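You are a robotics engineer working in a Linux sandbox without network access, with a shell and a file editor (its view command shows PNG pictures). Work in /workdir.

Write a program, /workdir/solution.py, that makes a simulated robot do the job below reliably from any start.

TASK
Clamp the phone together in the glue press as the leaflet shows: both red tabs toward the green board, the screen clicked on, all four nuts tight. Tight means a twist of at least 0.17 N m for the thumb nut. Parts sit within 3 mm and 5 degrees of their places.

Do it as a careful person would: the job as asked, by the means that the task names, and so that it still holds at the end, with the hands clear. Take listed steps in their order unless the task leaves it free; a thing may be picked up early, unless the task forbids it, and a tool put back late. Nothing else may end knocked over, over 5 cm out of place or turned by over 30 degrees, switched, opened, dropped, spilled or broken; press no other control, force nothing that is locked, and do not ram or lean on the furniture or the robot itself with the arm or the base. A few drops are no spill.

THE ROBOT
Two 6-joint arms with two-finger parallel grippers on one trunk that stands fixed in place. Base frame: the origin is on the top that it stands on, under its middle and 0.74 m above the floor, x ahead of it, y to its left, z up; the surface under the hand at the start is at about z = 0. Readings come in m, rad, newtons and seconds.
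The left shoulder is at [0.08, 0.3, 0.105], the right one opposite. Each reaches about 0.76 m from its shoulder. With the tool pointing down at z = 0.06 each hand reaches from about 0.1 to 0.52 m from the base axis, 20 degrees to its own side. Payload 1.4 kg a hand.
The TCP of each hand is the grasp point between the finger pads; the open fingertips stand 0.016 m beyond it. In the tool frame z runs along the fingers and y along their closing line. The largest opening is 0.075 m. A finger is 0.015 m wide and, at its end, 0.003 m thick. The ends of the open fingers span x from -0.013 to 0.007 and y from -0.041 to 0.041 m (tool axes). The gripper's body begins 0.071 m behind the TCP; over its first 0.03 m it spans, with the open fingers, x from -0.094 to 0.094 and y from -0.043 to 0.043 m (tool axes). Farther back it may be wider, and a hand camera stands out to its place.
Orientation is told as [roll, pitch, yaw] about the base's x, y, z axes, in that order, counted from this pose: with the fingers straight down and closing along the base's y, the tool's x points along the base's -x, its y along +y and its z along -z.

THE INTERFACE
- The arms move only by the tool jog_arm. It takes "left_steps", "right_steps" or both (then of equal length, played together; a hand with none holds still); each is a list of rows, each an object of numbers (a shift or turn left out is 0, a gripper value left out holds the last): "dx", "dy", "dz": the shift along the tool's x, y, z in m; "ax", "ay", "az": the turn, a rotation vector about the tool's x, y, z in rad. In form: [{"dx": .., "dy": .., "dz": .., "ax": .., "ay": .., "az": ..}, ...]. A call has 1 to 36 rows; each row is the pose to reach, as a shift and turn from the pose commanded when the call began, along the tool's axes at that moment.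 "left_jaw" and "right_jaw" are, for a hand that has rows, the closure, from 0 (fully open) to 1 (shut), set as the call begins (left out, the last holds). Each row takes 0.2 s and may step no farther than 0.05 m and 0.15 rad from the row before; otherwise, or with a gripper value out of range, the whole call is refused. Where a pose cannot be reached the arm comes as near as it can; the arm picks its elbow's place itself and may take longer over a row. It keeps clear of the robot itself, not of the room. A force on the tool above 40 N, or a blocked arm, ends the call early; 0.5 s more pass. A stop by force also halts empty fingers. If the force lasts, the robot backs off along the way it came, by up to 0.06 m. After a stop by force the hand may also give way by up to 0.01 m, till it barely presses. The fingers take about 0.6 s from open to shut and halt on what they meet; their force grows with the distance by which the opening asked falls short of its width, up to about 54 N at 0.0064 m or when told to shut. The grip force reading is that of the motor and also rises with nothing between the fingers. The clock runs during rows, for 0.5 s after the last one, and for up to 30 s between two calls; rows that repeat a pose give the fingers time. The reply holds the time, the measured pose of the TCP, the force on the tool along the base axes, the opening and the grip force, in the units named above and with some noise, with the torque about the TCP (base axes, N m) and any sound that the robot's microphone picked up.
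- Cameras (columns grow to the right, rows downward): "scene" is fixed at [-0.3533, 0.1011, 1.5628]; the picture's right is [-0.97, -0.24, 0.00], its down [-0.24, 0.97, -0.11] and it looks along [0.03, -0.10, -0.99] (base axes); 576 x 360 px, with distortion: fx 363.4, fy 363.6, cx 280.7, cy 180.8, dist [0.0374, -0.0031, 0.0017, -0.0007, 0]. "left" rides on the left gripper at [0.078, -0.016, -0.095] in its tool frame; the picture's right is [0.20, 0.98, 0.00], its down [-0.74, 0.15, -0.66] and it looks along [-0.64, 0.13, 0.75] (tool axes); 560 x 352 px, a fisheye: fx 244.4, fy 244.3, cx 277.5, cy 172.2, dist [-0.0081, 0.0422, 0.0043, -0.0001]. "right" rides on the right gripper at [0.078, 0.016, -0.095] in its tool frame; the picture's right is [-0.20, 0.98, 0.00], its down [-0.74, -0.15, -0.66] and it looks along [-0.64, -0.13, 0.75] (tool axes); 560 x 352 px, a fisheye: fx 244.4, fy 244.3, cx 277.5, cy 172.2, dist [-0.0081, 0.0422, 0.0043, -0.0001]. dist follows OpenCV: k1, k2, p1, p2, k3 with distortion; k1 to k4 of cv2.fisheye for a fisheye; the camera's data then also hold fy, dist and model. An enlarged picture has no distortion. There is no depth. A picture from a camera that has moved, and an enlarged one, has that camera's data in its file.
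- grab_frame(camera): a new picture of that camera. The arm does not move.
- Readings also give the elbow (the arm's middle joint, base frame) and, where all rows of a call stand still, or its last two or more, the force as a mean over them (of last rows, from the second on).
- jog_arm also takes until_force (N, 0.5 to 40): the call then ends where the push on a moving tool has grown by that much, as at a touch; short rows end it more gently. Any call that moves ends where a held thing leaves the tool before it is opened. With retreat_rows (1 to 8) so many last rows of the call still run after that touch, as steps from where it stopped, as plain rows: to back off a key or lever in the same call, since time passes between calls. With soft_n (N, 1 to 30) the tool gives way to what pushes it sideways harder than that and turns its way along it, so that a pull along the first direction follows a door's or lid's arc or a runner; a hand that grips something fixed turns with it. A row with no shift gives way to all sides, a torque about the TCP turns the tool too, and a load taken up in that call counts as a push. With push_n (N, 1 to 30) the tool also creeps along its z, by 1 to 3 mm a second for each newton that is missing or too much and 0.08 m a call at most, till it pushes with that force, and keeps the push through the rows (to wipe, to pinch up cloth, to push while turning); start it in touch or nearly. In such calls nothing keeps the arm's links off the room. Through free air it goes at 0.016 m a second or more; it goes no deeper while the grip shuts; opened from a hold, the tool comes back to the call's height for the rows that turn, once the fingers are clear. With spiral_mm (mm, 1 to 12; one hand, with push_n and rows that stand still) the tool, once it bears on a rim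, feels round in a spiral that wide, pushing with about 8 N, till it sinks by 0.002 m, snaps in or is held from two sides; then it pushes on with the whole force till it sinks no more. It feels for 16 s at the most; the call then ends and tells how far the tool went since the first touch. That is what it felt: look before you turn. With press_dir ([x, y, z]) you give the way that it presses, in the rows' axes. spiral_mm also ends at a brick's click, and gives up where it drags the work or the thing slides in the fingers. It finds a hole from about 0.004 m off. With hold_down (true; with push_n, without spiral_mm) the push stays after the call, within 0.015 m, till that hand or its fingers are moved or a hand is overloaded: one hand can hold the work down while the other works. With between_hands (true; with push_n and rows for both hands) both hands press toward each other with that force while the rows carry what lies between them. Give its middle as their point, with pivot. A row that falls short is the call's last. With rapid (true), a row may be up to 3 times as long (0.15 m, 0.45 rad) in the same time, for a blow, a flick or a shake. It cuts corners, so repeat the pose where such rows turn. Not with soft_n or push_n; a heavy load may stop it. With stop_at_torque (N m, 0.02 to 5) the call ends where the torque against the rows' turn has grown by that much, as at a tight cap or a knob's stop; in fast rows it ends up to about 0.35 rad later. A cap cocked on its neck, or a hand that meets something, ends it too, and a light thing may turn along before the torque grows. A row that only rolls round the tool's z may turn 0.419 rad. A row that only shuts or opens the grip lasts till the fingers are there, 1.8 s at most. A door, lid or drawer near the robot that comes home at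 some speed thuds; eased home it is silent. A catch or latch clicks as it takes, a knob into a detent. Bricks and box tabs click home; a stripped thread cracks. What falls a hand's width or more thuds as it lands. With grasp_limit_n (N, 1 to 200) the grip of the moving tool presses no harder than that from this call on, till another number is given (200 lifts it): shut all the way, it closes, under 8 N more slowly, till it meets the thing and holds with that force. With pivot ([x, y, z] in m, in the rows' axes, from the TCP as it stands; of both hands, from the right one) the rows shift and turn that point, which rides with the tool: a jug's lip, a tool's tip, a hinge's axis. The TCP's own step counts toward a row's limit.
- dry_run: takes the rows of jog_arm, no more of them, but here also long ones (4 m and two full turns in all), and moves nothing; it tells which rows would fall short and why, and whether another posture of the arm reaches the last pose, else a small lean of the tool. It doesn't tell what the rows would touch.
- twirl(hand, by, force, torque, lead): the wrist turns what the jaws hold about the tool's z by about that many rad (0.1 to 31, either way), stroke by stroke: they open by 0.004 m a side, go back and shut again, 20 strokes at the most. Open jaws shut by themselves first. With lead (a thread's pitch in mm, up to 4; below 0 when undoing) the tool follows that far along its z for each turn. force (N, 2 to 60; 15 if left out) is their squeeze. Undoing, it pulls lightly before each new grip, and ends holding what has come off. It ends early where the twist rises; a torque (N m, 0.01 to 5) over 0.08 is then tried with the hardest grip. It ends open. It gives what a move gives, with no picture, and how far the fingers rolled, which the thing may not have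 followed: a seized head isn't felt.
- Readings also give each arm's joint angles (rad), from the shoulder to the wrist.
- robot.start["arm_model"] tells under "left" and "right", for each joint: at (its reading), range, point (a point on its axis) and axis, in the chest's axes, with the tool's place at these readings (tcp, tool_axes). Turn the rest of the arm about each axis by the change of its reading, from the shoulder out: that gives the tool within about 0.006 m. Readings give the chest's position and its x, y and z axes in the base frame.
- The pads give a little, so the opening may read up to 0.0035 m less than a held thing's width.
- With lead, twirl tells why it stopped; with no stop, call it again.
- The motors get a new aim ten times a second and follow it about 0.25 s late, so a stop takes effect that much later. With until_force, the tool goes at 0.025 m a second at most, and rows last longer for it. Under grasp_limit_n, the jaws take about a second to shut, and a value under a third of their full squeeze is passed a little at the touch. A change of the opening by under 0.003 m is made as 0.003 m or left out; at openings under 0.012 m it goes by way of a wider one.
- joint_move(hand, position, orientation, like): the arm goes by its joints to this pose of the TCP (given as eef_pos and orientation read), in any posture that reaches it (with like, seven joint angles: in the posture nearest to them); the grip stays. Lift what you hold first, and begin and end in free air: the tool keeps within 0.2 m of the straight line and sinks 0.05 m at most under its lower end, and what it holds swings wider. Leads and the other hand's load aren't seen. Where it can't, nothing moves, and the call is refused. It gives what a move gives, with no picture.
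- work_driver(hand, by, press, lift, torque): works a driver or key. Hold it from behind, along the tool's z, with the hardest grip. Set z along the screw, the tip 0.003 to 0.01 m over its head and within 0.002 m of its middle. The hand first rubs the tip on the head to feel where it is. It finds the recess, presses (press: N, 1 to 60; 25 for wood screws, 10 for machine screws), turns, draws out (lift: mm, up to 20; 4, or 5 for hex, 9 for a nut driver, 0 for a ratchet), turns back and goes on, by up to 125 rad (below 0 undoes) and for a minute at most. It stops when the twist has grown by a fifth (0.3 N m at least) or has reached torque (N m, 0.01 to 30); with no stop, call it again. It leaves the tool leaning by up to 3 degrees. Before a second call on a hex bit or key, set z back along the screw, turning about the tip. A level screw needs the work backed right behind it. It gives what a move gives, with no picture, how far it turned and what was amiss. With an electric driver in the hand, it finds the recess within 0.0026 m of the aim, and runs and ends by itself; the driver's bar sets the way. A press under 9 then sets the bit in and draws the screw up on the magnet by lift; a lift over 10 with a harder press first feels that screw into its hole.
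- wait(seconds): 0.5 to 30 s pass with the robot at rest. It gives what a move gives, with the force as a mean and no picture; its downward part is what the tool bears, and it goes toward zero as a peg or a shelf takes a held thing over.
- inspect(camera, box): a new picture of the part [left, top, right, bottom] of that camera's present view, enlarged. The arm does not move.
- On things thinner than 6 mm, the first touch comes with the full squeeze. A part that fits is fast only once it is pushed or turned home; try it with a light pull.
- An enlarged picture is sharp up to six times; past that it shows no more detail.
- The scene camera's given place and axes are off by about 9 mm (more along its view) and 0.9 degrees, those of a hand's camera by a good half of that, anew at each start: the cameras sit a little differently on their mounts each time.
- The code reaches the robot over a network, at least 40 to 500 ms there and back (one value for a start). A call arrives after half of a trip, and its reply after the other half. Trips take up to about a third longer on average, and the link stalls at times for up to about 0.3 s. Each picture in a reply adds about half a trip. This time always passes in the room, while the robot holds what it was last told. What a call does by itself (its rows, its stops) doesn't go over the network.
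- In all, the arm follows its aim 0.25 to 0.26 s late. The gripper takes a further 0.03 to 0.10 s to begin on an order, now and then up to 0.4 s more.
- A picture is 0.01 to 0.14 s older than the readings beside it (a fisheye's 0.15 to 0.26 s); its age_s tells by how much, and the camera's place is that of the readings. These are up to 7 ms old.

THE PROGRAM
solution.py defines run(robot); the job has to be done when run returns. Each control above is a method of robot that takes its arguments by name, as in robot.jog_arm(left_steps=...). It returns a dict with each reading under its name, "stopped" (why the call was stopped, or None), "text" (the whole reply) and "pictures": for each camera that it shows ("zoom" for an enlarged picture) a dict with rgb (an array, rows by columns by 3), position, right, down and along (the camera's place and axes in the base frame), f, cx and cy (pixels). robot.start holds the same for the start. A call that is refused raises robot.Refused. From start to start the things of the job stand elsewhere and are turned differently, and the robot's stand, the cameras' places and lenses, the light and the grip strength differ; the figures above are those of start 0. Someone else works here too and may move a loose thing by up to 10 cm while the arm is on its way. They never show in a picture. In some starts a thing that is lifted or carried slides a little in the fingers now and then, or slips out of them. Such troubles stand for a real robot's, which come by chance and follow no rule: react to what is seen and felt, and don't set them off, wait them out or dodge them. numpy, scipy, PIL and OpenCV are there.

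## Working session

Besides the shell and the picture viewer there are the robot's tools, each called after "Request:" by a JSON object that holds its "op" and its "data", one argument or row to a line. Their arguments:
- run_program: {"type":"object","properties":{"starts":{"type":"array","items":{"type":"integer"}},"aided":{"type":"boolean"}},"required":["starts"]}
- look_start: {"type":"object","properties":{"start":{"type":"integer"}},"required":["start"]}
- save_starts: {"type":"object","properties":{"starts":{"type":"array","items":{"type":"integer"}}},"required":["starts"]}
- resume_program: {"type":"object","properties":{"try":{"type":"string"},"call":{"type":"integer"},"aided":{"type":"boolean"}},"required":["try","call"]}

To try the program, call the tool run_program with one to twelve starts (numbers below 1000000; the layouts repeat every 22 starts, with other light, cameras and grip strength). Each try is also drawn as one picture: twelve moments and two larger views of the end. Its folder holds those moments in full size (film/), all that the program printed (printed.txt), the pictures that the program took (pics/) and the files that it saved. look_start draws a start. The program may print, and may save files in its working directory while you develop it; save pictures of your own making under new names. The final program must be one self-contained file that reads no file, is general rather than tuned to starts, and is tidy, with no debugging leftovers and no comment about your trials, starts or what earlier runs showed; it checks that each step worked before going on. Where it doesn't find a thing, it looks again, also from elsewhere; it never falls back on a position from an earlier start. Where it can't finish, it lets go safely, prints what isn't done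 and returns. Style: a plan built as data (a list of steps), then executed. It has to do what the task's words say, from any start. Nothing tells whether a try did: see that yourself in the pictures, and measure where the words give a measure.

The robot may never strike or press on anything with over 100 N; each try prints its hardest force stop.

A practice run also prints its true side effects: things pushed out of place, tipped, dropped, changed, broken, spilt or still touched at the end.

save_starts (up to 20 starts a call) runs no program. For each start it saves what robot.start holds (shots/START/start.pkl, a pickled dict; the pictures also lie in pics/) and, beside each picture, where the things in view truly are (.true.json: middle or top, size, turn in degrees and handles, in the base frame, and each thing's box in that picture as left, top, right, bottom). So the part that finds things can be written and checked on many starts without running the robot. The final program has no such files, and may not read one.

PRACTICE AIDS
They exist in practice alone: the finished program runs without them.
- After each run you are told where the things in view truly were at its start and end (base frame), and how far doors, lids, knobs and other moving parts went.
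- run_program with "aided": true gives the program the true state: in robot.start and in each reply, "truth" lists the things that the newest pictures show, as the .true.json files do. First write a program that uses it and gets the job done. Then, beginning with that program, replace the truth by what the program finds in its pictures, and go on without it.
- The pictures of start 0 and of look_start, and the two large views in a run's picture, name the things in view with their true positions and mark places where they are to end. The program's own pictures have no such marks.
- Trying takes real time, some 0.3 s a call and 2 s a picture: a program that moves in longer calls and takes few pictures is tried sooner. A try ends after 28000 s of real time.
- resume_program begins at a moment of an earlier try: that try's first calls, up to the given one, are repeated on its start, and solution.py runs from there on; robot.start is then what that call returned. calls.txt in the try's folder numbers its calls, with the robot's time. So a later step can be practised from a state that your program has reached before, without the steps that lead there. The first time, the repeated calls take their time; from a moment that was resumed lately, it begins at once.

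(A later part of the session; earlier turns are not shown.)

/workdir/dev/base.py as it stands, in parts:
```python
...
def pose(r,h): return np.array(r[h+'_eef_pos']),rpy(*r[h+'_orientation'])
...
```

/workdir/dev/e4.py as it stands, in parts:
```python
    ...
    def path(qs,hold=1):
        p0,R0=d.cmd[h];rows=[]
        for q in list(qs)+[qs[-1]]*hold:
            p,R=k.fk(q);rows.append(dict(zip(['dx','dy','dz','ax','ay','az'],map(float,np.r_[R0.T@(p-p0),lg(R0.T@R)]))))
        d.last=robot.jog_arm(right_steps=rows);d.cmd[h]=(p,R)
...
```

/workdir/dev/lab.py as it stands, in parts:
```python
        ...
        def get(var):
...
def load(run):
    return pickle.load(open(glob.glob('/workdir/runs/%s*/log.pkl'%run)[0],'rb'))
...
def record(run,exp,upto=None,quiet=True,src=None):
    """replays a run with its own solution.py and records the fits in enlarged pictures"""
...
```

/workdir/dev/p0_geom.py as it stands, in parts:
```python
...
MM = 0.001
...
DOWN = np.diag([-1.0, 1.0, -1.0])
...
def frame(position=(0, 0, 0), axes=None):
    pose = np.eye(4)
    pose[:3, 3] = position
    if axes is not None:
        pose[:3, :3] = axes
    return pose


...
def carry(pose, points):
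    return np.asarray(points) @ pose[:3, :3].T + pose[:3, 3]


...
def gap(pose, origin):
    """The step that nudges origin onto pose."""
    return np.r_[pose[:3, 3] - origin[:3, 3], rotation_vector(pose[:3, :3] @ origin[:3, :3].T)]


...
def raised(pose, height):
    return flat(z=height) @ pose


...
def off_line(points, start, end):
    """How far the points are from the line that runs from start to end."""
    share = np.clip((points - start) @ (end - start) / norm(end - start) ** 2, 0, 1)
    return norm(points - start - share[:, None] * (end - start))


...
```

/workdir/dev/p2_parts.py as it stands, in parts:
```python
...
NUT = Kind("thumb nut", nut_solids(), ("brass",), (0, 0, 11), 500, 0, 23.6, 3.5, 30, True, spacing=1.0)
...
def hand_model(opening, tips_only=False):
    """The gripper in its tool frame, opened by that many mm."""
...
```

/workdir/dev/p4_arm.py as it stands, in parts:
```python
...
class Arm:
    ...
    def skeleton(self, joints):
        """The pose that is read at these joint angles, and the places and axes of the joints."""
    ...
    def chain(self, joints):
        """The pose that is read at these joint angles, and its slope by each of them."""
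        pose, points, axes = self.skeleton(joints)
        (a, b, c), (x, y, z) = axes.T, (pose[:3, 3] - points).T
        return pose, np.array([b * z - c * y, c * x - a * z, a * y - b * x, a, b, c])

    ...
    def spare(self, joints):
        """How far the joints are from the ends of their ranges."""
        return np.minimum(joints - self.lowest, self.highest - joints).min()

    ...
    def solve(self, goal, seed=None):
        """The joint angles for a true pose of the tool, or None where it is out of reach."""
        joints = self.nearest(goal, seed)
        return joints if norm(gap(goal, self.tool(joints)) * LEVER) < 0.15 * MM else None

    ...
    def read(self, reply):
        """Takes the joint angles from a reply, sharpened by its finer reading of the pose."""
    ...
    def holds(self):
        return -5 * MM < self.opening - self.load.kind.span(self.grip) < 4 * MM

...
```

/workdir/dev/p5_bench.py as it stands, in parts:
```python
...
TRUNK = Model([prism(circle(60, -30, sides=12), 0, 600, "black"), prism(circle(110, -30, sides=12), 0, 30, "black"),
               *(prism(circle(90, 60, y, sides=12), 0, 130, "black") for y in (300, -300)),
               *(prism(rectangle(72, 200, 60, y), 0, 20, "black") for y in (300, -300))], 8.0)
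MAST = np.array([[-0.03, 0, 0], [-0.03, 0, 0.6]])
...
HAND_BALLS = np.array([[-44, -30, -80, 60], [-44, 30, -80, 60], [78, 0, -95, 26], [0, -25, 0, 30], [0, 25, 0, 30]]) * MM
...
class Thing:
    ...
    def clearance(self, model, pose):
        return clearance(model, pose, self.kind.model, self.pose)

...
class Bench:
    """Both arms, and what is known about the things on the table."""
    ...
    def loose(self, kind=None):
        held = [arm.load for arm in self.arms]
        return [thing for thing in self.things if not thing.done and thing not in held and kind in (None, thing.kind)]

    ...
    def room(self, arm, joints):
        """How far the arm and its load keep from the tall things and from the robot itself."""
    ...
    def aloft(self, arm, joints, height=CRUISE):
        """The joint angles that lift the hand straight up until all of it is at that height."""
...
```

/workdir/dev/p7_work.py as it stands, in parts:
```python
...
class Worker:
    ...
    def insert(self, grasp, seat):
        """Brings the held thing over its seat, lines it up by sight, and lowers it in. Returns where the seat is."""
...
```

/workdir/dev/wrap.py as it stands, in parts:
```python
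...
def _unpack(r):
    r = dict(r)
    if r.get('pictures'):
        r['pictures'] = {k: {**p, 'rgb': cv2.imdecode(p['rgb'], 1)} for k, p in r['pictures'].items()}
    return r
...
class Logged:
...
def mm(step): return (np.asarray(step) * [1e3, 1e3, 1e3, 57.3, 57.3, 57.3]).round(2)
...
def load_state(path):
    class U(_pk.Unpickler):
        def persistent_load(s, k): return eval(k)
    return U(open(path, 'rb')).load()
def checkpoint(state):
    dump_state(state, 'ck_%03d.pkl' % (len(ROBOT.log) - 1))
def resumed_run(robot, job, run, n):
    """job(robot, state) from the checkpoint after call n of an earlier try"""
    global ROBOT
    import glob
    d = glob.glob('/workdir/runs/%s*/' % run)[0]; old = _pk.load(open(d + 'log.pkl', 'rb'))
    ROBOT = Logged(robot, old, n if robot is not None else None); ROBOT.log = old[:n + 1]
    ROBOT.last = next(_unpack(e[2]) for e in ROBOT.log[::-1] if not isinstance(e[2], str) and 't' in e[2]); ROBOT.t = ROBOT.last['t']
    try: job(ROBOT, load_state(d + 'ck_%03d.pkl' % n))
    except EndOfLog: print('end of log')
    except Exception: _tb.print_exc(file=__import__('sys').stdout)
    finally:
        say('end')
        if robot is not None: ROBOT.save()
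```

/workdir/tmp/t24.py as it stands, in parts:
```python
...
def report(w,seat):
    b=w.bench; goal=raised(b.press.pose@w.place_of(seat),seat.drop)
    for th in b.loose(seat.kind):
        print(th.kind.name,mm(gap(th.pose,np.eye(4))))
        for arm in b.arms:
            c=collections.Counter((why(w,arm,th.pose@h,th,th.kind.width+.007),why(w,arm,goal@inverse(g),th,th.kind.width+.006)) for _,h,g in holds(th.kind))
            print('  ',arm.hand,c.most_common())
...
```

```bash
cd /workdir && sed -n '78,168p' runs/020_start2/printed.txt | cut -c1-190; grep "wind" runs/020_start2/printed.txt runs/020_start8/printed.txt -h | cut -c1-170
```

```text
[#97 t=225 r=273] ===== lay the battery in, its tab toward the board cpu 57
[#97 t=225 r=276] plan left battery direct cost 2.48 hold [ -7.51   0.    17.27   0.   -28.     0.  ] open 0.0501
[#101 t=242 r=295] things 
     clamp bar      [ 404. -257.    8.   -0.    0.   92.] merit 71 NEW GONE ['clamp bar']
[#103 t=250 r=303]   close 0.86 127 [-0.37  0.08  1.2   0.04 -0.86 -0.19] at [348.96 -77.49   5.63   0.47  12.68   1.61] f 932
[#105 t=253 r=305]   down [ 0.77 -0.43  1.36 -0.2  -0.19  0.16] [2.2, -4.1, 0.5]
[#106 t=255 r=306]   grip 0.035 23.2 [-0.17  0.   -0.32  0.    0.04  0.  ]
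[#110 t=262 r=316]   press 0.92 500 [-1.74  0.01 -0.48 -0.25  0.26 -0.12] f 468
[#110 t=262 r=317]   load 0 0.78 72 [ 1.14  0.74 -1.5   0.47  0.9   0.81]
[#110 t=262 r=317]   off [-1.7  -2.83 -0.09 -1.85  0.    0.17]
[#113 t=275 r=327]   settled [-1.21  1.48 -1.19  0.34  0.31  0.02]
[#114 t=276 r=329]   lowered 0.5 [-0.41  0.57  1.11  0.3   0.17  0.01] [0.0, 0.4, 5.6]
[#115 t=278 r=330]   lowered 0.0 [-0.46 -0.05  1.82  0.16  0.15 -0.03] [-1.2, 2.1, 3.1]
#116 jog_arm the left tool went since the first touch: [-0.0002, 0.0021, -0.0016] 
[#116 t=295 r=353]   push 6 {'spiral_mm': 4} [0.7, -3.6, 5.7]
[#117 t=296 r=355]   spiral [ 0.51  1.21  0.76 -5.91 -0.45 -0.53]
[#123 t=302 r=362]   press 0.89 673 [-0.45 -0.45 -0.62 -0.15  0.12  0.1 ] f 401
[#123 t=302 r=362]   seat battery 1.0 40 [-1.3   0.67 -0.97  0.28 -0.04 -0.32]
[#123 t=302 r=362] ===== lay the screen on, its tab toward the board cpu 69
[#123 t=302 r=364] plan left screen direct cost 1.04 hold [ 0.   0.  14.5  0.   0.   0. ] open 0.07210000000000001
[#126 t=308 r=371] things GONE []
[#128 t=314 r=377]   close 1.0 264 [-0.19 -0.91  0.23 -0.42 -0.26 -0.08] at [322.84 165.34  10.9    0.36   0.53 -88.89] f 528
[#130 t=318 r=379]   down [ 0.69 -0.54  1.57 -0.03 -0.12 -0.19] [0.7, 1.0, 1.6]
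[#131 t=320 r=381]   grip 0.0576 16.3 [ 0.47  0.   -2.21  0.    0.24  0.  ]
[#135 t=325 r=391]   press 0.9 400 [0.23 0.75 0.27 0.04 0.44 0.03] f 549
[#135 t=325 r=392]   load 0 0.99 219 [ 0.42  0.01  0.15 -0.03 -0.33  0.01]
[#135 t=325 r=392]   off [0.66 0.2  1.7  0.36 0.46 0.54]
[#138 t=338 r=406]   settled [ 0.05  0.8  -0.6   0.16  0.05  0.07]
[#139 t=340 r=409]   lowered 6.0 [-1.1   0.36  0.25  0.17  0.08 -0.09] [-0.2, -0.2, 1.6]
[#140 t=342 r=411]   lowered 0.3 [-0.52  0.82  1.14  0.05  0.1   0.04] [1.4, -3.7, 7.7]
[#146 t=348 r=420]   press 0.89 689 [-0.49 -0.46  1.05 -0.29  0.22 -0.15] f 486
[#146 t=348 r=421]   seat screen 0.95 208 [-0.7   0.14 -0.8   0.32 -0.15 -0.07]
[#146 t=348 r=421] ===== click the screen on cpu 77
[#150 t=360 r=429]   push 12 {} [-1.2, -2.8, 12.1]
#152 jog_arm heard: snap snap
[#152 t=364 r=434]   push 22 {} [-3.0, -2.0, 22.7]
[#154 t=367 r=436] ===== lay the pad on the screen cpu 78
[#154 t=367 r=437] plan right pad direct cost 0.97 hold [ 0.   0.  17.5  0.   0.   0. ] open 0.0709
[#159 t=387 r=451] things GONE []
[#161 t=391 r=456]   close 1.0 241 [-0.68 -0.46  0.65 -0.28 -0.03  0.04] at [ 233.34 -264.66   12.5    -0.28    0.47   92.51] f 539
[#163 t=395 r=458]   down [ 0.09 -0.56  0.28 -0.29 -0.01  0.03] [0.4, -0.6, 1.3]
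[#164 t=397 r=459]   grip 0.0552 10.6 [ 0.72  0.   -1.49  0.    0.15  0.  ]
[#168 t=402 r=468]   press 0.92 472 [-0.41 -0.85  0.45  0.31  0.28 -0.11] f 581
[#168 t=402 r=469]   load 0 0.97 177 [-0.35 -0.3   1.22 -0.5  -1.09 -0.24]
[#168 t=402 r=469]   off [-0.93 -1.24  2.56 -1.15 -0.25 -0.43]
[#171 t=416 r=481]   settled [ 0.67  0.75  0.13  0.13 -0.14 -0.02]
[#172 t=418 r=483]   lowered 5.0 [-0.96  0.64 -0.77  0.02 -0.05  0.15] [-0.1, 0.3, 0.5]
[#173 t=419 r=485]   lowered 0.3 [ 0.01 -0.49 -0.94 -0.05 -0.02 -0.04] [-0.8, 0.5, 1.9]
[#179 t=426 r=492]   press 0.92 718 [-0.34 -0.14  0.22  0.23  0.32  0.08] f 492
[#179 t=426 r=493]   seat pad 0.99 200 [-0.46 -1.   -0.43  0.21 -0.27 -0.34]
[#179 t=426 r=493] ===== lay the pressure plate on the pad cpu 85
[#179 t=426 r=494] plan right pressure plate direct cost 0.00 hold [ 0.  0. 27.  0.  0.  0.] open 0.0317
[#182 t=432 r=499] things GONE []
[#184 t=434 r=503]   close 0.98 240 [-2.19  0.56  1.39 -0.13  0.15  0.14] at [165.85  18.51   6.15 -10.02  -8.86  74.97] f 573
[#186 t=439 r=505]   down [-0.25 -0.17  0.65  0.13 -0.17 -0.1 ] [0.6, -1.1, 0.9]
[#187 t=440 r=506]   grip 0.0172 40.9 [ 0.27  0.   -0.82  0.   -0.12  0.  ]
[#191 t=446 r=515]   press 0.92 673 [-0.98  0.02  0.32  0.17  0.24  0.16] f 617
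[#191 t=446 r=516]   load 0 0.99 187 [ 0.66 -0.27 -1.01 -0.24  0.07 -0.11]
[#191 t=446 r=516]   off [-0.87  0.73  0.27  0.26  0.22  0.45]
[#194 t=459 r=527]   settled [ 0.63  0.78 -0.11  0.15 -0.14 -0.03]
[#195 t=461 r=529]   lowered 0.5 [-0.59 -0.45 -1.96 -0.08  0.08 -0.  ] [-1.4, -2.1, -2.2]
[#201 t=467 r=536]   press 0.94 743 [-0.38  0.12  0.19  0.21  0.25  0.09] f 489
[#201 t=467 r=538]   seat pressure plate 0.99 279 [-0.94  1.07 -2.39  0.22 -0.29 -0.04]
[#204 t=472 r=543]   press 0.9 721 [ 1.19 -0.62  0.28  0.21  0.19 -0.23] f 525
[#204 t=472 r=544]   seat pressure plate 0.99 274 [-0.71  0.7  -2.09  0.09 -0.08 -0.03]
[#207 t=476 r=550]   press 0.92 740 [0.3  0.36 0.79 0.23 0.13 0.13] f 538
[#207 t=476 r=551]   seat pressure plate 0.99 280 [-1.02  1.09 -2.34  0.03 -0.29 -0.06]
Trouble: the pressure plate does not sit in its place.
[#207 t=476 r=551] TROUBLE
[#211 t=482 r=556] things GONE []
[#214 t=483 r=559]   press 0.93 751 [0.16 0.35 0.45 0.18 0.13 0.1 ] f 538
[#214 t=483 r=560]   seat pressure plate 0.99 280 [-1.01  1.07 -2.32  0.03 -0.24 -0.06]
[#217 t=488 r=566]   press 0.9 718 [ 0.7  -0.17 -0.15  0.24  0.22 -0.16] f 520
[#217 t=488 r=566]   seat pressure plate 0.99 274 [-0.71  0.69 -2.09  0.08 -0.06 -0.04]
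[#220 t=492 r=572]   press 0.91 727 [0.17 0.36 0.65 0.19 0.08 0.15] f 537
[#220 t=492 r=572]   seat pressure plate 0.99 279 [-1.02  1.11 -2.39  0.05 -0.27 -0.06]
[#220 t=492 r=573] plan right pressure plate direct cost 0.00 hold [ 0.  0. 27.  0.  0.  0.] open 0.0317
[#222 t=495 r=576] things GONE []
[#224 t=497 r=579]   close 1.0 228 [ 0.89 -0.03  0.84 -0.04  0.23 -0.12] at [263.75 -40.31  35.46   0.31  -0.3   89.7 ] f 569
[#226 t=502 r=582]   down [ 0.68 -0.49  0.91 -0.06 -0.01 -0.07] [-0.2, -0.3, 0.5]
[#227 t=504 r=584]   grip 0.0172 40.2 [ 0.74  0.   -0.86  0.   -0.09  0.  ]
[#231 t=507 r=590]   press 0.89 658 [ 0.33 -1.61  0.35 -0.15  0.01 -0.06] f 614
[#231 t=507 r=591]   load 0 1.0 189 [ 0.47 -0.2  -0.   -0.43 -0.07  0.04]
[#231 t=507 r=591]   off [-1.01 -1.6   1.39 -0.13 -0.48 -0.23]
[#234 t=520 r=602]   settled [ 0.07  0.26 -0.3  -0.01  0.04  0.04]
[#235 t=522 r=604]   lowered 0.5 [ 0.27 -0.19 -0.76  0.1   0.   -0.01] [0.6, 0.6, 0.2]
[#241 t=528 r=611]   press 0.92 710 [-0.05 -0.71  0.09  0.1   0.19 -0.08] f 486
[#241 t=528 r=612]   seat pressure plate 0.99 281 [ 0.33 -0.11 -2.49  0.14 -0.32 -0.  ]
[#244 t=532 r=617]   press 0.89 712 [ 0.64 -0.09  0.07  0.18  0.18 -0.15] f 526
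[#244 t=532 r=618]   seat pressure plate 1.0 275 [ 0.37 -0.75 -1.63  0.25  0.31  0.04]
[#244 t=532 r=618] ===== put clamp bar 1 over its studs cpu 105
[#596 t=1408 r=1644]   wind 1.04 [0.12 0.09 0.14 0.14 0.23 0.21 0.26 0.28 0.32 0.24 0.35 0.32] drag 0.04 0.0224 59.8
[#617 t=1435 r=1706]   wind 1.62 [ 0.    0.02  0.01  0.04  0.03  0.   -0.02  0.01  0.    0.01 -0.01  0.04  0.25] drag 0.04 0.0222 59.8
[#638 t=1462 r=1756]   wind 1.62 [0.08 0.05 0.07 0.01 0.03 0.02 0.05 0.03 0.07 0.09 0.01 0.06 0.18] drag 0.04 0.0222 60.3
[#660 t=1491 r=1804]   wind 1.62 [-0.02  0.    0.07  0.07  0.05  0.03  0.07  0.06  0.07  0.07  0.08  0.03  0.1 ] drag 0.04 0.0226 59.7
[#671 t=1508 r=1825]   wind 0.20 [0.27 0.34 0.36] drag 0.04 0.0226 59.6
[#682 t=1523 r=1845]   wind 0.20 [0.2  0.34 0.31] drag 0.04 0.022 60.5
[#698 t=1544 r=1878]   wind 0.91 [0.07 0.08 0.08 0.12 0.14 0.13 0.27 0.54] drag 0.04 0.0222 59.4
[#719 t=1570 r=1919]   wind 1.62 [0.09 0.11 0.06 0.07 0.06 0.09 0.09 0.09 0.05 0.09 0.1  0.14 0.15] drag 0.04 0.0226 59.7
[#731 t=1588 r=1942]   wind 0.26 [0.22 0.27 0.33 0.39] drag 0.04 0.0222 60.3
[#763 t=1626 r=2005]   wind 1.56 [0.21 0.17 0.25 0.3  0.25 0.26 0.21 0.28 0.27 0.25 0.25 0.2  0.28 0.24 0.23 0.23 0.24 0.26 0.27 0.25 0.26 0.28 0.28 0.25] drag 0.04 0.022
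[#772 t=1640 r=2021]   wind 0.07 [0.44] drag 0.04 0.0226 59.8
[#787 t=1659 r=2046]   wind 0.71 [0.07 0.11 0.11 0.08 0.21 0.27 0.47] drag 0.04 0.022 60.3
[#806 t=1683 r=2081]   wind 0.71 [0.28 0.26 0.16 0.21 0.27 0.26 0.26 0.26 0.29 0.32 0.31] drag 0.04 0.022 60.0
[#816 t=1698 r=2098]   wind 0.13 [0.33 0.33] drag 0.04 0.0224 59.9
[#826 t=1713 r=2114]   wind 0.07 [0.46] drag 0.04 0.0226 60.3
[#837 t=1728 r=2133]   wind 0.20 [0.19 0.24 0.51] drag 0.04 0.022 59.7
[#849 t=1744 r=2152]   wind 0.26 [0.23 0.19 0.32 0.33] drag 0.04 0.022 60.5
[#859 t=1758 r=2167]   wind 0.13 [0.31 0.33] drag 0.04 0.022 60.3
[#871 t=2113 r=2270]   wind 1.62 [-0.02  0.02  0.01  0.    0.04  0.    0.01  0.03  0.01  0.03 -0.01  0.04  0.04] drag 0.05 0.0228 53.0
[#892 t=2140 r=2327]   wind 1.62 [-0.01  0.01 -0.01  0.01  0.03  0.05  0.04  0.02  0.   -0.01  0.    0.05  0.06] drag 0.05 0.0228 53.0
[#914 t=2168 r=2381]   wind 1.62 [ 0.02 -0.01  0.04  0.02  0.    0.02  0.01 -0.01  0.02  0.02  0.    0.02  0.02] drag 0.05 0.0222 52.6
[#935 t=2195 r=2433]   wind 1.62 [-0.01 -0.02  0.01  0.    0.    0.02  0.02  0.02  0.02 -0.03 -0.02  0.    0.01] drag 0.05 0.0228 52.5
[#950 t=2215 r=2469]   wind 0.71 [0.01 0.06 0.02 0.03 0.24 0.29 0.33] drag 0.05 0.0228 53.0
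[#982 t=2253 r=2531]   wind 1.56 [0.19 0.23 0.23 0.23 0.25 0.25 0.23 0.23 0.24 0.26 0.24 0.21 0.23 0.23 0.2  0.19 0.2  0.2  0.2  0.14 0.19 0.17 0.2 ] drag 0.05 0.0228 53.
[#1004 t=2281 r=2582]   wind 1.62 [0.05 0.01 0.03 0.04 0.   0.06 0.03 0.04 0.07 0.03 0.05 0.04 0.09] drag 0.05 0.0222 53.1
[#1026 t=2309 r=2632]   wind 1.62 [ 0.02  0.   -0.01  0.02  0.06  0.06  0.03  0.03  0.03  0.06  0.06  0.06  0.06] drag 0.05 0.0225 52.8
[#1040 t=2328 r=2657]   wind 0.39 [0.2  0.24 0.31 0.3  0.3  0.32] drag 0.05 0.0225 53.3
[#1062 t=2354 r=2694]   wind 0.91 [0.21 0.11 0.17 0.27 0.24 0.29 0.28 0.27 0.33 0.28 0.27 0.33 0.35] drag 0.05 0.0222 53.1
[#1085 t=2383 r=2749]   wind 1.56 [0.04 0.07 0.08 0.08 0.04 0.08 0.07 0.07 0.11 0.11 0.19 0.2  0.25 0.38] drag 0.05 0.0222 53.5
[#1107 t=2411 r=2794]   wind 1.56 [0.12 0.15 0.16 0.13 0.11 0.13 0.07 0.07 0.13 0.14 0.15 0.12 0.14] drag 0.05 0.0222 52.6
[#1121 t=2430 r=2819]   wind 0.46 [0.29 0.21 0.1  0.25 0.36 0.39] drag 0.05 0.0222 52.8
[#1135 t=2449 r=2842]   wind 0.52 [0.32 0.27 0.13 0.09 0.37 0.4 ] drag 0.05 0.0222 53.1
[#1151 t=2469 r=2879]   wind 0.46 [0.19 0.22 0.2  0.25 0.28 0.3  0.36] drag 0.05 0.0225 53.1
[#1167 t=2489 r=2906]   wind 0.46 [0.28 0.25 0.24 0.28 0.28 0.33 0.42] drag 0.05 0.0225 52.5
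[#1179 t=2505 r=2925]   wind 0.26 [0.31 0.3  0.31 0.32] drag 0.05 0.0225 53.2
[#1190 t=2521 r=2944]   wind 0.13 [0.36 0.37] drag 0.05 0.0225 52.8
[#1206 t=2541 r=2979]   wind 0.52 [0.28 0.28 0.28 0.2  0.11 0.33 0.46] drag 0.05 0.0222 52.8
[#1219 t=2558 r=3005]   wind 0.39 [0.29 0.13 0.12 0.48] drag 0.05 0.0222 53.2
[#1231 t=2574 r=3030]   wind 0.20 [0.2  0.36 0.37] drag 0.05 0.0222 52.2
[#1242 t=2589 r=3050]   wind 0.13 [0.33 0.4 ] drag 0.05 0.0222 53.7
[#1253 t=2605 r=3066]   wind 0.07 [0.42] drag 0.05 0.0225 52.9
```

```bash
cd /workdir && cat > tmp/t28.py <<'EOF'
import sys; sys.path.insert(0,'/workdir/dev'); from lab import *; import lab
def gaps(b,arm,joints):
    other=b.other(arm)
    tool,points,_=arm.skeleton(joints)
    balls=np.vstack([points[3:],carry(tool,HAND_BALLS[:,:3])]); radii=np.r_[[0.075]*3,HAND_BALLS[:,3]]
    foot,shoulder,elbow=points[:3]
    return dict(mast=off_line(balls,*MAST)-radii-.043,foot=off_line(balls,foot*[1,1,0],foot)-radii-.058,upper=off_line(balls,shoulder,elbow)-radii-.05)
if __name__=='__main__':
  for run in ('020_start8','020_start15','020_start2','020_start19'):
    log=load(run)
    class R: start=lab._unpack(log[0][2]); Refused=ValueError
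    b=Bench(R)
    for n,(name,kw,r,_) in enumerate(log):
        if isinstance(r,str) or 'would meet' not in r.get('text',''): continue
        h='left' if 'left_steps' in kw else 'right'; arm=b.arms[h=='right']; arm.read(r)
        print(run,n,h,r[h+'_eef_pos'],r[h+'_orientation'],'open',arm.opening,arm.joints.round(2),[l for l in r['text'].split('\n') if 'would meet' in l][0][-90:])
        for k,v in gaps(b,arm,arm.joints).items(): print('     ',k,(v*1e3).round())
        print('      trunk',clearance(hand_model(round(arm.opening/MM)),arm.chain(arm.joints)[0],TRUNK,np.eye(4))*1e3)
EOF
python tmp/t28.py; cat tmp/base2.py | head -60; grep -n "dry_run" dev/e*.py | head
```

```text
020_start8 105 left [0.1354, 0.1828, 0.0427] [-0.025, 0.014, -2.185] open 0.0501 [ 1.25 -0.37  2.46  1.08  1.57 -0.93]  arm can: row 4 (row 4: the arm would meet the robot's body; short by 0.013 m and 0.0 rad)
      mast [ 83.  69.  84.  97. 106. 254. 172. 178.]
      foot [142. 117.  65.  34.  79.  69.  29.  75.]
      upper [77. 85. 35. 12. 59. 50. 35. 77.]
      trunk 11.97752684595792
020_start8 121 left [0.1291, 0.1735, 0.0448] [-0.033, -0.098, -2.18] open 0.0516 [ 1.21 -0.41  2.45  1.07  1.47 -0.97] rm can: row 4 (row 4: the arm would meet the robot's body; short by 0.013 m and 0.035 rad)
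      mast [ 92.  78.  88.  95. 104. 253. 161. 167.]
      foot [143. 120.  68.  39.  83.  66.  34.  79.]
      upper [77. 86. 37. 16. 62. 48. 38. 80.]
      trunk 10.813230709666426
020_start8 126 left [0.1261, 0.1705, 0.0181] [-0.017, -0.131, -2.185] open 0.0516 [ 1.21 -0.4   2.56  0.92  1.45 -0.97]  arm can: row 3 (row 3: the arm would meet the robot's body; short by 0.004 m and 0.0 rad)
      mast [ 94.  78.  87.  93. 102. 252. 156. 163.]
      foot [119. 103.  52.  30.  75.  54.  36.  80.]
      upper [60. 73. 25. 13. 59. 43. 55. 92.]
      trunk 7.668042449704843
020_start8 137 left [0.1374, 0.1816, 0.0376] [-0.024, 0.028, -2.196] open 0.0504 [ 1.26 -0.34  2.47  1.06  1.58 -0.94]  arm can: row 4 (row 4: the arm would meet the robot's body; short by 0.009 m and 0.0 rad)
      mast [ 80.  67.  82.  96. 105. 253. 172. 178.]
      foot [140. 116.  64.  34.  79.  70.  31.  77.]
      upper [75. 84. 35. 13. 61. 51. 39. 81.]
      trunk 11.811717323283192
020_start8 176 left [0.1443, 0.1907, 0.037] [-0.033, 0.028, -2.19] open 0.0504 [ 1.19 -0.36  2.48  1.07  1.58 -1.  ]  arm can: row 4 (row 4: the arm would meet the robot's body; short by 0.007 m and 0.0 rad)
      mast [ 92.  81.  94. 107. 117. 265. 184. 190.]
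      foot [137. 112.  59.  28.  75.  72.  26.  74.]
      upper [73. 80. 30.  7. 56. 54. 36. 79.]
      trunk 15.347948517978855
020_start8 191 right [0.1294, 0.1706, 0.0509] [0.048, -0.312, 0.871] open 0.0501 [1.42 0.7  1.16 0.99 1.69 0.52]  arm can: row 7 (row 7: the arm would meet the robot's body; short by 0.018 m and 0.0 rad)
      mast [ 91. 139. 118. 152. 148.  62. 164. 160.]
      foot [366. 397. 357. 363. 392. 308. 375. 401.]
      upper [127. 194. 182. 220. 244. 199. 294. 312.]
      trunk 15.094669967074553
020_start8 425 right [0.1619, -0.2312, 0.0342] [0.03, 0.141, 1.334] open 0.0711 [ 0.83 -0.24  2.44  1.08  1.61 -0.5 ]  arm can: row 3 (row 3: the arm would meet the robot's body; short by 0.005 m and 0.0 rad)
      mast [153. 158. 154. 197. 144. 275. 248. 208.]
      foot [145. 119.  66.  72.  44.  33.  53.  20.]
      upper [79. 89. 39. 56. 26.  5. 62. 32.]
      trunk 8.928537166215527
import sys;sys.path.insert(0,'dev')
from lab import *
def build(p):
    S=[prism(rectangle(p['L'],p['W'],round_by=1.),0,p['H'],'blue','top'),prism(rectangle(p['pl'],p['pw']),p['H'],p['H']+p['ph'],'black')]
    for sx in(1,-1):
        for sy in(1,-1):
            c=lambda d,a:circle(d,sx*p[a+'x'],sy*p[a+'y'])
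            S+=[mark(c(p['sd'],'s'),p['H']+p['sh'],'steel'),Solid(layers((c(p['pd'],'p'),p['H']),(c(p['pd'],'p'),p['H']+p['pz']-3),(c(p['pd2'],'p'),p['H']+p['pz'])),'steel'),
             Solid(layers((c(p['td'],'t'),p['H']),(c(p['td'],'t'),p['H']+p['tz']-.7),(c(p['td']-1.4,'t'),p['H']+p['tz'])),'steel')]
    return Model(S)
par=dict(L=196.,W=127.,H=12.,pl=92.,pw=42.,ph=6.,sd=8.5,sx=90.,sy=54.,sh=.5,pd=5.,pd2=2.5,px=73.,py=22.,pz=10.,td=6.,tx=36.,ty=48.,tz=46.)
if __name__=='__main__':
    L=pickle.load(open('runs/005_start0/log.pkl','rb'));Ts=pickle.load(open('tmp/base_poses.pkl','rb'));T0=flat(.268,-.093,0,-np.pi/2)
    obs=[[[View(e['pic'])],T,[.03,.03,.02,.1,.1,.1],(),T0] for e,T in zip(L,Ts)]
    fit_params(build,par,[k for k in par if k not in('H','ty')],obs,8)
    m=build(par);pickle.dump([o[1] for o in obs],open('tmp/base_poses.pkl','wb'))
    tile([overlay(o[0][0],[(m,o[1])],k=1.5) for o in obs[9:30:20]],2)
dev/e12.py:25:        try: r = robot.dry_run(right_steps=[dict(zip(ROW_KEYS, map(float, s))) for s in steps])
dev/e13.py:40:                    r = robot.dry_run(right_steps=[dict(zip(ROW_KEYS, map(float, st))) for st in steps])
dev/e6.py:10:        r = robot.real.dry_run(right_steps=steps); out.append((qs[0], r['text']))
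dev/e6.py:12:            r = robot.real.dry_run(right_steps=[dict(zip(ROW_KEYS, map(float, gap(inverse(arm.command) @ arm.chain(q)[0], np.eye(4)))))]); out.append((q, r['text']))
```

```bash
cd /workdir && cat dev/e12.py dev/e13.py; ls runs/014_start0 runs/015_start0 runs/017_start0; head -c 1500 runs/017_start0/printed.txt; ls tmp/t1[5-9].py tmp/t2[01].py; cat tmp/t19.py | head -40
```

```text
def job(robot):
    w = Worker(robot); b = w.bench; b.find_press(); L, R = b.arms
    q = np.array([1.0 * L.axes[0, 2], -0.2, 1.9, 1.35, np.pi / 2, 0])
    b.drive(L, b.aloft(L, L.joints, 0.09))
    L.play(between(L, L.joints, q) + [q] * 3); L.parked = True
    rng = np.random.default_rng(1); data = []
    b.drive(R, R.nearest(frame((0.28, -0.05, 0.12), rotation((0, 0, 0.8)) @ DOWN)))
    while len(data) < 420:
        mode = len(data) % 3
        a = rng.uniform(-np.pi, np.pi)
        p = [np.array([0.06, 0.3]) + rng.uniform(0.08, 0.2) * np.array([np.cos(a), np.sin(a)]),
             np.array([0.06, -0.3]) + rng.uniform(0.07, 0.2) * np.array([np.cos(a), np.sin(a)]),
             np.array([-0.03, 0.0]) + rng.uniform(0.06, 0.2) * np.array([np.cos(a), np.sin(a)])][mode]
        if p[0] < -0.03: continue
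        T = frame((*p, 0.0195), rotation((0, 0, rng.uniform(-np.pi, np.pi))) @ rotation((rng.normal() * 0.08, rng.uniform(-0.6, 0.6), 0)) @ DOWN)
        g = R.solve(T)
        if g is None or not -0.035 < b.room(R, g) < 0.05: continue
        # come from a place farther out
        out = unit(np.r_[p - [(0.06, 0.3), (0.06, -0.3), (-0.03, 0)][mode], 0])
        if mode != 1: out = unit(out + unit(np.array([0.28, -0.05, 0]) - T[:3, 3]))
        qs = [g]
        for k in range(1, 13): qs.insert(0, R.nearest(frame(out * 0.008 * k) @ T, qs[0]))
        path = [R.joints + (qs[0] - R.joints) * (k + 1) / 10 for k in range(10)] + qs[1:]
        steps = [gap(inverse(R.command) @ R.chain(j)[0], np.eye(4)) for j in path]
        try: r = robot.dry_run(right_steps=[dict(zip(ROW_KEYS, map(float, s))) for s in steps])
        except robot.Refused as e: print('refused', e); data.append(None); continue
        data.append((mode, path, r['text']))
        if len(data) < 8: print(r)
    _pk.dump((data, L.joints), open('probes.pkl', 'wb'))
def run(robot):
    global ROBOT
    ROBOT = Logged(robot); job(robot)
def chain_points(a, joints):
    turned, shift, points = np.eye(3), np.zeros(3), np.zeros((6, 3))
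    for k, change in enumerate(joints - a.home):
        points[k] = turned @ a.points[k] + shift
        turned = turned @ rotation(a.axes[k] * change)
        shift = points[k] - turned @ a.points[k]
    return points, frame(shift, turned) @ a.tcp
def dseg(P, a, b):
    d = b - a; t = np.clip((P - a) @ d / max(d @ d, 1e-12), 0, 1); return norm(P - a - t[:, None] * d)
PLATES = Model([prism(rectangle(72, 200, 60, y), 0, 20, "black") for y in (300, -300)], 8.0)
def soft(R, L, q, opening):
    p, T = chain_points(R, q); Lp, _ = chain_points(L, L.joints)
    P = np.vstack([p[3:], carry(T, [(-.044, -.03, -.08), (-.044, .03, -.08), (.078, .016, -.095), (0, opening / 2, 0), (0, -opening / 2, 0)])])
    r = np.array([.075, .075, .075, .06, .06, .022, .03, .03])
    m = [dseg(P, np.array([-.03, 0, 0]), np.array([-.03, 0, .8])) - r - .035]
    for b in (p, Lp): m += [dseg(P, b[0] * [1, 1, 0], b[0]) - r - .05, dseg(P, b[1], b[2]) - r - .042]
    return np.min(m)
def job(robot):
    w = Worker(robot); b = w.bench; b.find_press(); L, R = b.arms
    q = np.array([1.0 * L.axes[0, 2], 0.1, 1.85, 1.45, np.pi / 2, 0])
    L.play(between(L, L.joints, q) + [q] * 3); L.parked = True
    b.drive(R, R.nearest(frame((0.28, -0.1, 0.12), rotation((0, 0, 0.8)) @ DOWN)))
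    data = []; M = np.diag([1., -1, 1, 1]); cases = _pk.load(open('/workdir/tmp/hard.pkl', 'rb')) + [(99, 'thumb nut', flat(0.008, 0.162))]
    for name in ('thumb nut', 'phone body', 'pad', 'battery', 'pressure plate', 'end stop'):
        kind = next(k for k in STOCK if k.name == name); opening = min(0.075, kind.width + 0.01); R.shift_jaws(opening)
        for s, _, T0 in [c for c in cases if c[1] == name]:
            for mirror in (0, 1):
                T = M @ T0 @ M if mirror else T0; cands = []
                for cost, hold, grip in holds(kind):
                    if kind.round_grip and cost % 1 and abs(gap(hold @ grip, np.eye(4))[3:]).max() > 0.01: continue
                    g = R.solve(T @ hold)
                    if g is None or clearance(hand_model(round(opening * 1e3)), T @ hold, PLATES, np.eye(4)) < 0.002: continue
                    up = R.solve(raised(T @ hold, 0.04), g)
                    if up is not None: cands.append((min(soft(R, L, j, opening) for j in (g, up)), cost, g, up))
                cands.sort(key=lambda c: -c[0] + 0.004 * c[1]); res = []
                for m, cost, g, up in cands[:12] if cands and cands[0][0] < 0.04 else cands[:2]:
                    top = R.nearest(raised(R.tool(up), 0.045), up)
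                    path = [R.joints + (top - R.joints) * (k + 1) / 10 for k in range(10)] + [top + (up - top) * k / 3 for k in (1, 2, 3)] + [up + (g - up) * k / 3 for k in (1, 2, 3)]
                    steps = [gap(inverse(R.command) @ R.chain(j)[0], np.eye(4)) for j in path]
                    r = robot.dry_run(right_steps=[dict(zip(ROW_KEYS, map(float, st))) for st in steps])
                    data.append((opening, path, r['text'])); t = r['text']
                    res.append('%.0f/%.1f:%s' % (m * 1e3, cost, 'OK' if 'every' in t else t.split('(row ')[1].split(':')[0] + ('' if 'body' in t else '*')))
                print(s, name, (T[:2, 3] * 1e3).round(), len(cands), ' '.join(res))
    _pk.dump((data, L.joints), open('probes.pkl', 'wb'))
def run(robot):
    global ROBOT
    ROBOT = Logged(robot); job(robot)
runs/014_start0:
calls.txt
ck_497.pkl
ck_567.pkl
film
film.png
log.pkl
pics
printed.txt
solution.py

runs/015_start0:
calls.txt
film
film.png
pics
printed.txt
probes.pkl
solution.py

runs/017_start0:
calls.txt
film
film.png
pics
printed.txt
probes.pkl
solution.py
0 thumb nut [ 89. 181.] 11 42/1.7:OK 30/1.7:OK
0 thumb nut [  89. -181.] 28 33/1.7:OK 31/1.2:OK 24/0.8:OK 18/0.4:OK 22/1.7:OK 17/1.2:OK 15/1.7:OK 9/1.2:13 6/0.8:OK -4/0.8:13 -7/0.4:OK -11/0.4:13
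2 thumb nut [62. 91.] 74 62/1.2:OK 54/0.8:OK
2 thumb nut [ 62. -91.] 94 64/1.7:OK 57/1.7:OK
4 thumb nut [ 97. 126.] 65 87/0.8:OK 89/1.2:OK
4 thumb nut [  97. -126.] 95 85/1.2:OK 83/0.8:OK
11 thumb nut [ 62. -66.] 93 53/1.7:OK 46/1.7:OK
11 thumb nut [62. 66.] 80 48/1.2:OK 46/1.7:OK
14 thumb nut [ 39. -91.] 96 43/1.7:OK 41/1.7:OK
14 thumb nut [39. 91.] 73 41/1.2:OK 39/0.8:OK
99 thumb nut [  8. 162.] 52 37/0.0:OK 39/0.4:13 43/1.7:OK 37/1.2:OK 31/0.4:OK 31/0.4:OK 31/0.8:OK 26/0.4:OK 23/0.0:OK 27/1.2:OK 22/0.0:OK 24/0.8:OK
99 thumb nut [   8. -162.] 95 44/1.2:6 41/0.8:7
1 phone body [145. 172.] 18 44/1.9:OK 43/2.0:OK
1 phone body [ 145. -172.] 71 40/0.8:OK 37/0.4:OK 38/0.7:OK 40/1.0:OK 35/0.0:OK 39/1.1:OK 37/0.7:OK 38/1.1:OK 35/0.3:OK 35/0.3:OK 36/0.7:OK 36/1.4:OK
3 phone body [183. 324.] 0 
3 phone body [ 183. -324.] 77 22/2.3:OK 20/1.9:OK 19/1.4:OK 17/1.0:OK 19/2.0:OK 17/1.5:OK 14/0.7:OK 15/1.1:OK 15/1.2:OK 17/1.7:OK 13/0.8:OK 10/0.4:OK
11 phone body [177. 223.] 10 42/2.3:OK 37/2.0:OK
11 phone body [ 177. -223.] 72 36/1.9:OK 33/1.4:OK 32/1.1:OK 30/0.7:OK 29/0.3:OK 33/1.5:OK 30/0.8:OK 29/0.4:OK 32/1.2:OK 31/1.0:OK 28/0.7:OK 26/0.0:OK
15 phone body [202. 377.] 0 
15 phone body [ 202. -377.] 64 70/1.9:OK 67/1.4:OK
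17 phone body [192. 228.] 10 49/2.3:OK 44/2.0:OK
17 phone body [ 192. -228.] tmp/t15.py
tmp/t16.py
tmp/t17.py
tmp/t18.py
tmp/t19.py
tmp/t20.py
tmp/t21.py
import sys,re; sys.path.insert(0,'/workdir/dev'); from lab import *; import lab
data,Lq=pickle.load(open('/workdir/runs/015_start0/probes.pkl','rb'))
log=load('013_start0')
class R: start=lab._unpack(log[0][2])
L,Rr=[Arm(R,h) for h in HANDS]
exec(open('tmp/t16.py').read().split("L,Rr=[Arm(R,h) for h in HANDS]")[1].split("Lp,LT")[0])
Lp,LT=pts(L,Lq); F=[];Y=[];I=[]
def box(P,c,h): return norm(np.maximum(np.abs(P-c)-h,0)).min()
def feats(q):
    p,T=pts(Rr,q)
    parts={'fore':seg(p[2],p[3]),'wrist':np.vstack([seg(p[3],p[4],4),seg(p[4],p[5],4)]),'roll':seg(p[5],carry(T,(-.044,0,-.08)),4),'body':seg(carry(T,(-.044,-.04,-.08)),carry(T,(-.044,.04,-.08)),4),
       'fing':carry(T,[(x,y,z) for y in(-.0375,.0375) for x,z in((0,.016),(-.01,-.02),(-.02,-.05))]),'cam':carry(T,[(.078,.016,-.095)])}
    f={}
    for a,P in parts.items():
        f[a,'mast']=dseg(P,np.array([-.03,0,0]),np.array([-.03,0,.8]))
        if a=='fore': continue
        f[a,'base']=min(dseg(P,b[0]*[1,1,0],b[0]) for b in (p,Lp)); f[a,'upper']=min(dseg(P,b[1],b[2]) for b in (p,Lp))
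        if a in('fing','cam'): f[a,'plate']=min(box(P,np.array([.06,y,0]),np.array([.036,.1,.02])) for y in(.3,-.3))
    return f
for i,d in enumerate(data):
    mode,path,text=d
    m=re.search(r'\(row (\d+): ([^;]*); short by ([\d.]+) m and ([\d.]+) rad',text)
    if m and (int(m[1])<=11 or 'body' not in m[2]): continue
    k=int(m[1])-1 if m else 22
    F.append(list(feats(path[k-1]).values())); Y.append(0 if m else -1); I.append((i,k-1))
    if m: F.append(list(feats(path[k]).values())); Y.append(1); I.append((i,k))
names=list(feats(path[0])); F=np.array(F);Y=np.array(Y); print(F.shape,(Y==1).sum(),(Y==-1).sum())
def loss(t):
    m=(F-t).min(1); e=np.where(Y==1,np.maximum(m,0),np.maximum(-m,0)); return np.sum(np.log1p((e/.003)**2)*np.where(Y==-1,.4,1))
best=None; rng=np.random.default_rng(0)
for trial in range(12):
    t=np.quantile(F,.02,axis=0)*rng.uniform(.5,1.1,len(names))
    for it in range(6):
        for j in rng.permutation(len(t)):
            c=np.r_[0,np.arange(.01,.17,.002)]; l=[]
            for v in c: t[j]=v; l.append(loss(t)+v*1e-3)
            t[j]=c[np.argmin(l)]
    if best is None or loss(t)<best[0]: best=loss(t),t.copy()
l,t=best; m=(F-t).min(1); j=(F-t).argmin(1)
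print(l)
```

```bash
cd /workdir && ls runs/020_start15/*.pkl | tail -3; cat > tmp/t29.py <<'EOF'
import sys; sys.path.insert(0,'/workdir/tmp'); from t24 import *; from t28 import gaps
def state(run,n):
    log=load(run); R=lab.Logged(None,log,None); lab.ROBOT=R
    return lab.load_state(glob.glob('/workdir/runs/%s*/'%run)[0]+'ck_%03d.pkl'%n)
if __name__=='__main__':
    w,plan=state('020_start15',646); b=w.bench; seat=plan[0][2]; report(w,seat)
    th=b.loose(NUT)[0]; arm=b.arms[0]; out=[]
    for arm in b.arms:
      for cost,h,g in holds(NUT):
        q=arm.solve(th.pose@h)
        if q is None: continue
        ab=arm.solve(raised(th.pose@h,.035),q)
        if ab is None: continue
        out.append((round(min(b.room(arm,j) for j in (q,ab,b.aloft(arm,ab)))*1e3),arm.hand,round(cost,1),mm(gap(h,frame(axes=DOWN)))[3:],round(arm.spare(q),2),why(w,arm,th.pose@h,th,.0306)))
    for o in sorted(out,key=lambda o:-o[0])[:25]: print(o)
    for t in b.things: print(t.kind.name,t.done,mm(gap(t.pose,np.eye(4))).round())
EOF
python tmp/t29.py; grep -h "every\|row" runs/015_start0/printed.txt | head -5 | cut -c1-700
```

```text
runs/020_start15/ck_577.pkl
runs/020_start15/ck_646.pkl
runs/020_start15/log.pkl
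thumb nut [140.5  226.9   -1.4   -0.11  -1.61  -0.  ]
   left [(('room0', 'reach'), 98), (('room0', 'ok'), 89), (('reach', 'ok'), 72), (('room1', 'reach'), 37), (('reach', 'reach'), 28), (('room2', 'reach'), 25), (('room0', 'reach above'), 12), (('room1', 'ok'), 11), (('reach', 'reach above'), 9), (('reach', 'spare'), 8), (('room2', 'ok'), 6), (('room2', 'reach above'), 6), (('room0', 'spare'), 4), (('room1', 'spare'), 4), (('spare', 'ok'), 4), (('reach above', 'ok'), 3), (('spare', 'hit thumb nut'), 3), (('room2', 'spare'), 2), (('room1', 'reach above'), 2), (('spare', 'reach'), 2), (('room2', 'hit thumb nut'), 2), (('reach above', 'reach'), 2), (('hit glue press', 'ok'), 1), (('room1', 'hit thumb nut'), 1), (('spare', 'reach above'), 1)]
   right [(('reach', 'reach'), 312), (('room0', 'reach'), 28), (('reach', 'ok'), 26), (('reach above', 'reach'), 16), (('reach', 'reach above'), 16), (('room0', 'ok'), 12), (('spare', 'reach'), 7), (('room0', 'reach above'), 4), (('reach', 'spare'), 3), (('hit glue press', 'reach'), 3), (('hit glue press', 'ok'), 2), (('reach above', 'reach above'), 1), (('hit thumb nut', 'ok'), 1), (('spare', 'ok'), 1)]
(14, 'right', np.float64(2.9), array([ 47.56,  -9.24, 126.11]), np.float64(0.19), 'spare')
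(12, 'right', np.float64(1.7), array([ 44.39, -18.39, 128.92]), np.float64(0.51), 'hit glue press')
(12, 'right', np.float64(2.9), array([ 15.05,  35.87, -18.98]), np.float64(0.4), 'hit glue press')
(11, 'right', np.float64(2.9), array([ 40.98, -27.65, 131.27]), np.float64(0.74), 'hit glue press')
(9, 'right', np.float64(2.5), array([ 13.23,  26.02, -20.06]), np.float64(0.4), 'hit glue press')
(7, 'left', np.float64(2.9), array([ 15.58,  38.1 , -67.44]), np.float64(0.16), 'spare')
(6, 'left', np.float64(2.5), array([  9.56,  29.35, -67.94]), np.float64(0.25), 'hit glue press')
(6, 'right', np.float64(2.0), array([ 11.37,  16.17, -21.02]), np.float64(0.38), 'hit glue press')
(6, 'right', np.float64(2.9), array([ 41.73, -17.07, 104.97]), np.float64(0.65), 'hit thumb nut')
(5, 'left', np.float64(1.7), array([ 22.35,  33.44, -64.89]), np.float64(0.19), 'room2')
(5, 'left', np.float64(2.0), array([  3.58,  20.57, -68.07]), np.float64(0.33), 'room2')
(5, 'right', np.float64(1.7), array([ 37.1 , -24.79, 107.76]), np.float64(0.79), 'room0')
(4, 'left', np.float64(1.7), array([ 0., 38.,  0.]), np.float64(0.22), 'room2')
(4, 'left', np.float64(2.9), array([ 7.73, 37.94,  2.66]), np.float64(0.18), 'room2')
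(4, 'right', np.float64(2.9), array([ 32.26, -32.55, 110.19]), np.float64(0.91), 'room0')
(4, 'right', np.float64(2.9), array([ 49.99, -20.97, 152.03]), np.float64(0.36), 'room0')
(2, 'left', np.float64(1.2), array([ 16.48,  24.66, -66.09]), np.float64(0.28), 'room0')
(2, 'left', np.float64(2.5), array([ 7.86, 27.96,  1.96]), np.float64(0.26), 'room2')
(1, 'left', np.float64(2.5), array([ 15.83,  28.21, -89.85]), np.float64(0.27), 'room2')
(1, 'left', np.float64(2.9), array([ 23.8 ,  35.97, -88.89]), np.float64(0.19), 'room0')
(0, 'left', np.float64(1.2), array([ 0., 28.,  0.]), np.float64(0.31), 'room0')
(0, 'left', np.float64(2.0), array([ 7.96, 17.97,  1.26]), np.float64(0.33), 'room2')
(-1, 'left', np.float64(2.9), array([-15.05,  35.87,  18.98]), np.float64(0.3), 'room0')
(-1, 'left', np.float64(2.9), array([ 28.97,  28.71, -62.15]), np.float64(0.19), 'room1')
(-1, 'left', np.float64(2.9), array([ 15.05,  35.87, -18.98]), np.float64(0.15), 'spare')
end stop True [263.  38.  12.   0.  -0.  -1.]
end stop True [265. 183.  12.   0.   0. 180.]
phone body True [264. 111.  20.  -0.  -0. -91.]
battery True [264. 123.  20.   1.   1. -91.]
screen True [265. 111.  28.   1.   1. -91.]
pad True [263. 111.  28.  -1.   0.  89.]
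pressure plate True [265. 112.  35.   0.   0. -90.]
clamp bar True [264.  75.  41.   0.  -1.  -1.]
clamp bar True [266. 147.  42.  -0.  -0. 179.]
thumb nut True [311.  74.  53.   0.  -0.  -0.]
thumb nut True [217. 147.  52.   0.   0.  -0.]
thumb nut True [217.  74.  53.   0.   0.   0.]
thumb nut False [140. 227.  -1.  -0.  -2.  -0.]
{'stopped': None, 'text': "right hand would fall short: row 20, 21, 22 (row 20: the arm would meet the robot's body; short by 0.008 m and 0.0 rad; no clear posture reaches the last pose from here; it does with the tool turned by [0.419, 0.297, 0.105] rad about the base axes)", 'right hand would fall short': "row 20, 21, 22 (row 20: the arm would meet the robot's body; short by 0.008 m and 0.0 rad; no clear posture reaches the last pose from here; it does with the tool turned by [0.419, 0.297, 0.105] rad about the base axes)", 'pictures': {}}
{'stopped': None, 'text': "right hand would fall short: row 5, 6, 7, 8, 9, 10, 11, 12, 13, 14, 15, 16, 17, 18, 19, 20, 21, 22 (row 5: the arm would meet the robot's body; short by 0.033 m and 0.175 rad; another posture of the arm reaches the last pose)", 'right hand would fall short': "row 5, 6, 7, 8, 9, 10, 11, 12, 13, 14, 15, 16, 17, 18, 19, 20, 21, 22 (row 5: the arm would meet the robot's body; short by 0.033 m and 0.175 rad; another posture of the arm reaches the last pose)", 'pictures': {}}
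{'stopped': None, 'text': "right hand would fall short: row 20, 21, 22 (row 20: the arm would meet the robot's body; short by 0.01 m and 0.0 rad; no clear posture reaches the last pose from here)", 'right hand would fall short': "row 20, 21, 22 (row 20: the arm would meet the robot's body; short by 0.01 m and 0.0 rad; no clear posture reaches the last pose from here)", 'pictures': {}}
{'stopped': None, 'text': "right hand would fall short: row 20, 21, 22 (row 20: the arm would meet the robot's body; short by 0.006 m and 0.0 rad; no clear posture reaches the last pose from here)", 'right hand would fall short': "row 20, 21, 22 (row 20: the arm would meet the robot's body; short by 0.006 m and 0.0 rad; no clear posture reaches the last pose from here)", 'pictures': {}}
{'stopped': None, 'text': 'every row is in reach', 'every row is in reach': '', 'pictures': {}}
```

```bash
cd /workdir && cat dev/rec.py; grep -n "=====" runs/020_start15/printed.txt | head -8; cat > dev/rec.py <<'EOF'
import sys; sys.path.insert(0,'/workdir/dev'); from lab import *
for a in sys.argv[1:]:
    run,_,upto=a.partition(':'); record(run,None,int(upto) if upto else None)
EOF
(python dev/rec.py 020_start19:216 020_start2:124 > tmp/o1.txt 2>&1 &); python dev/rec.py 020_start8:213 020_start15:200 > tmp/o2.txt 2>&1; sleep 5; tail -3 tmp/o1.txt tmp/o2.txt | cut -c1-200; ls -la tmp/rec_020*
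```

```text
import sys; sys.path.insert(0,'/workdir/dev'); from lab import *
record(sys.argv[1],None)
1:[#0 t=0 r=0] ===== find the press and the parts cpu 1
36:[#33 t=95 r=139] ===== put end stop 1 on its pins cpu 44
53:[#53 t=147 r=190] ===== put end stop 2 on its pins cpu 54
72:[#88 t=223 r=269] ===== lay the phone body between the stops cpu 66
91:[#124 t=372 r=456] ===== lay the battery in, its tab toward the board cpu 141
109:[#154 t=431 r=518] ===== lay the screen on, its tab toward the board cpu 150
123:[#177 t=492 r=587] ===== click the screen on cpu 159
172:[#283 t=691 r=828] ===== lay the pad on the screen cpu 180
-rw-r--r-- 1 agent agent 677608389 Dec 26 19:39 tmp/rec_020_start15.pkl
-rw-r--r-- 1 agent agent 813124426 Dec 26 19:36 tmp/rec_020_start19.pkl
-rw-r--r-- 1 agent agent 421622066 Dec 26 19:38 tmp/rec_020_start2.pkl
-rw-r--r-- 1 agent agent 542084045 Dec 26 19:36 tmp/rec_020_start8.pkltail: option used in invalid context -- 3
```

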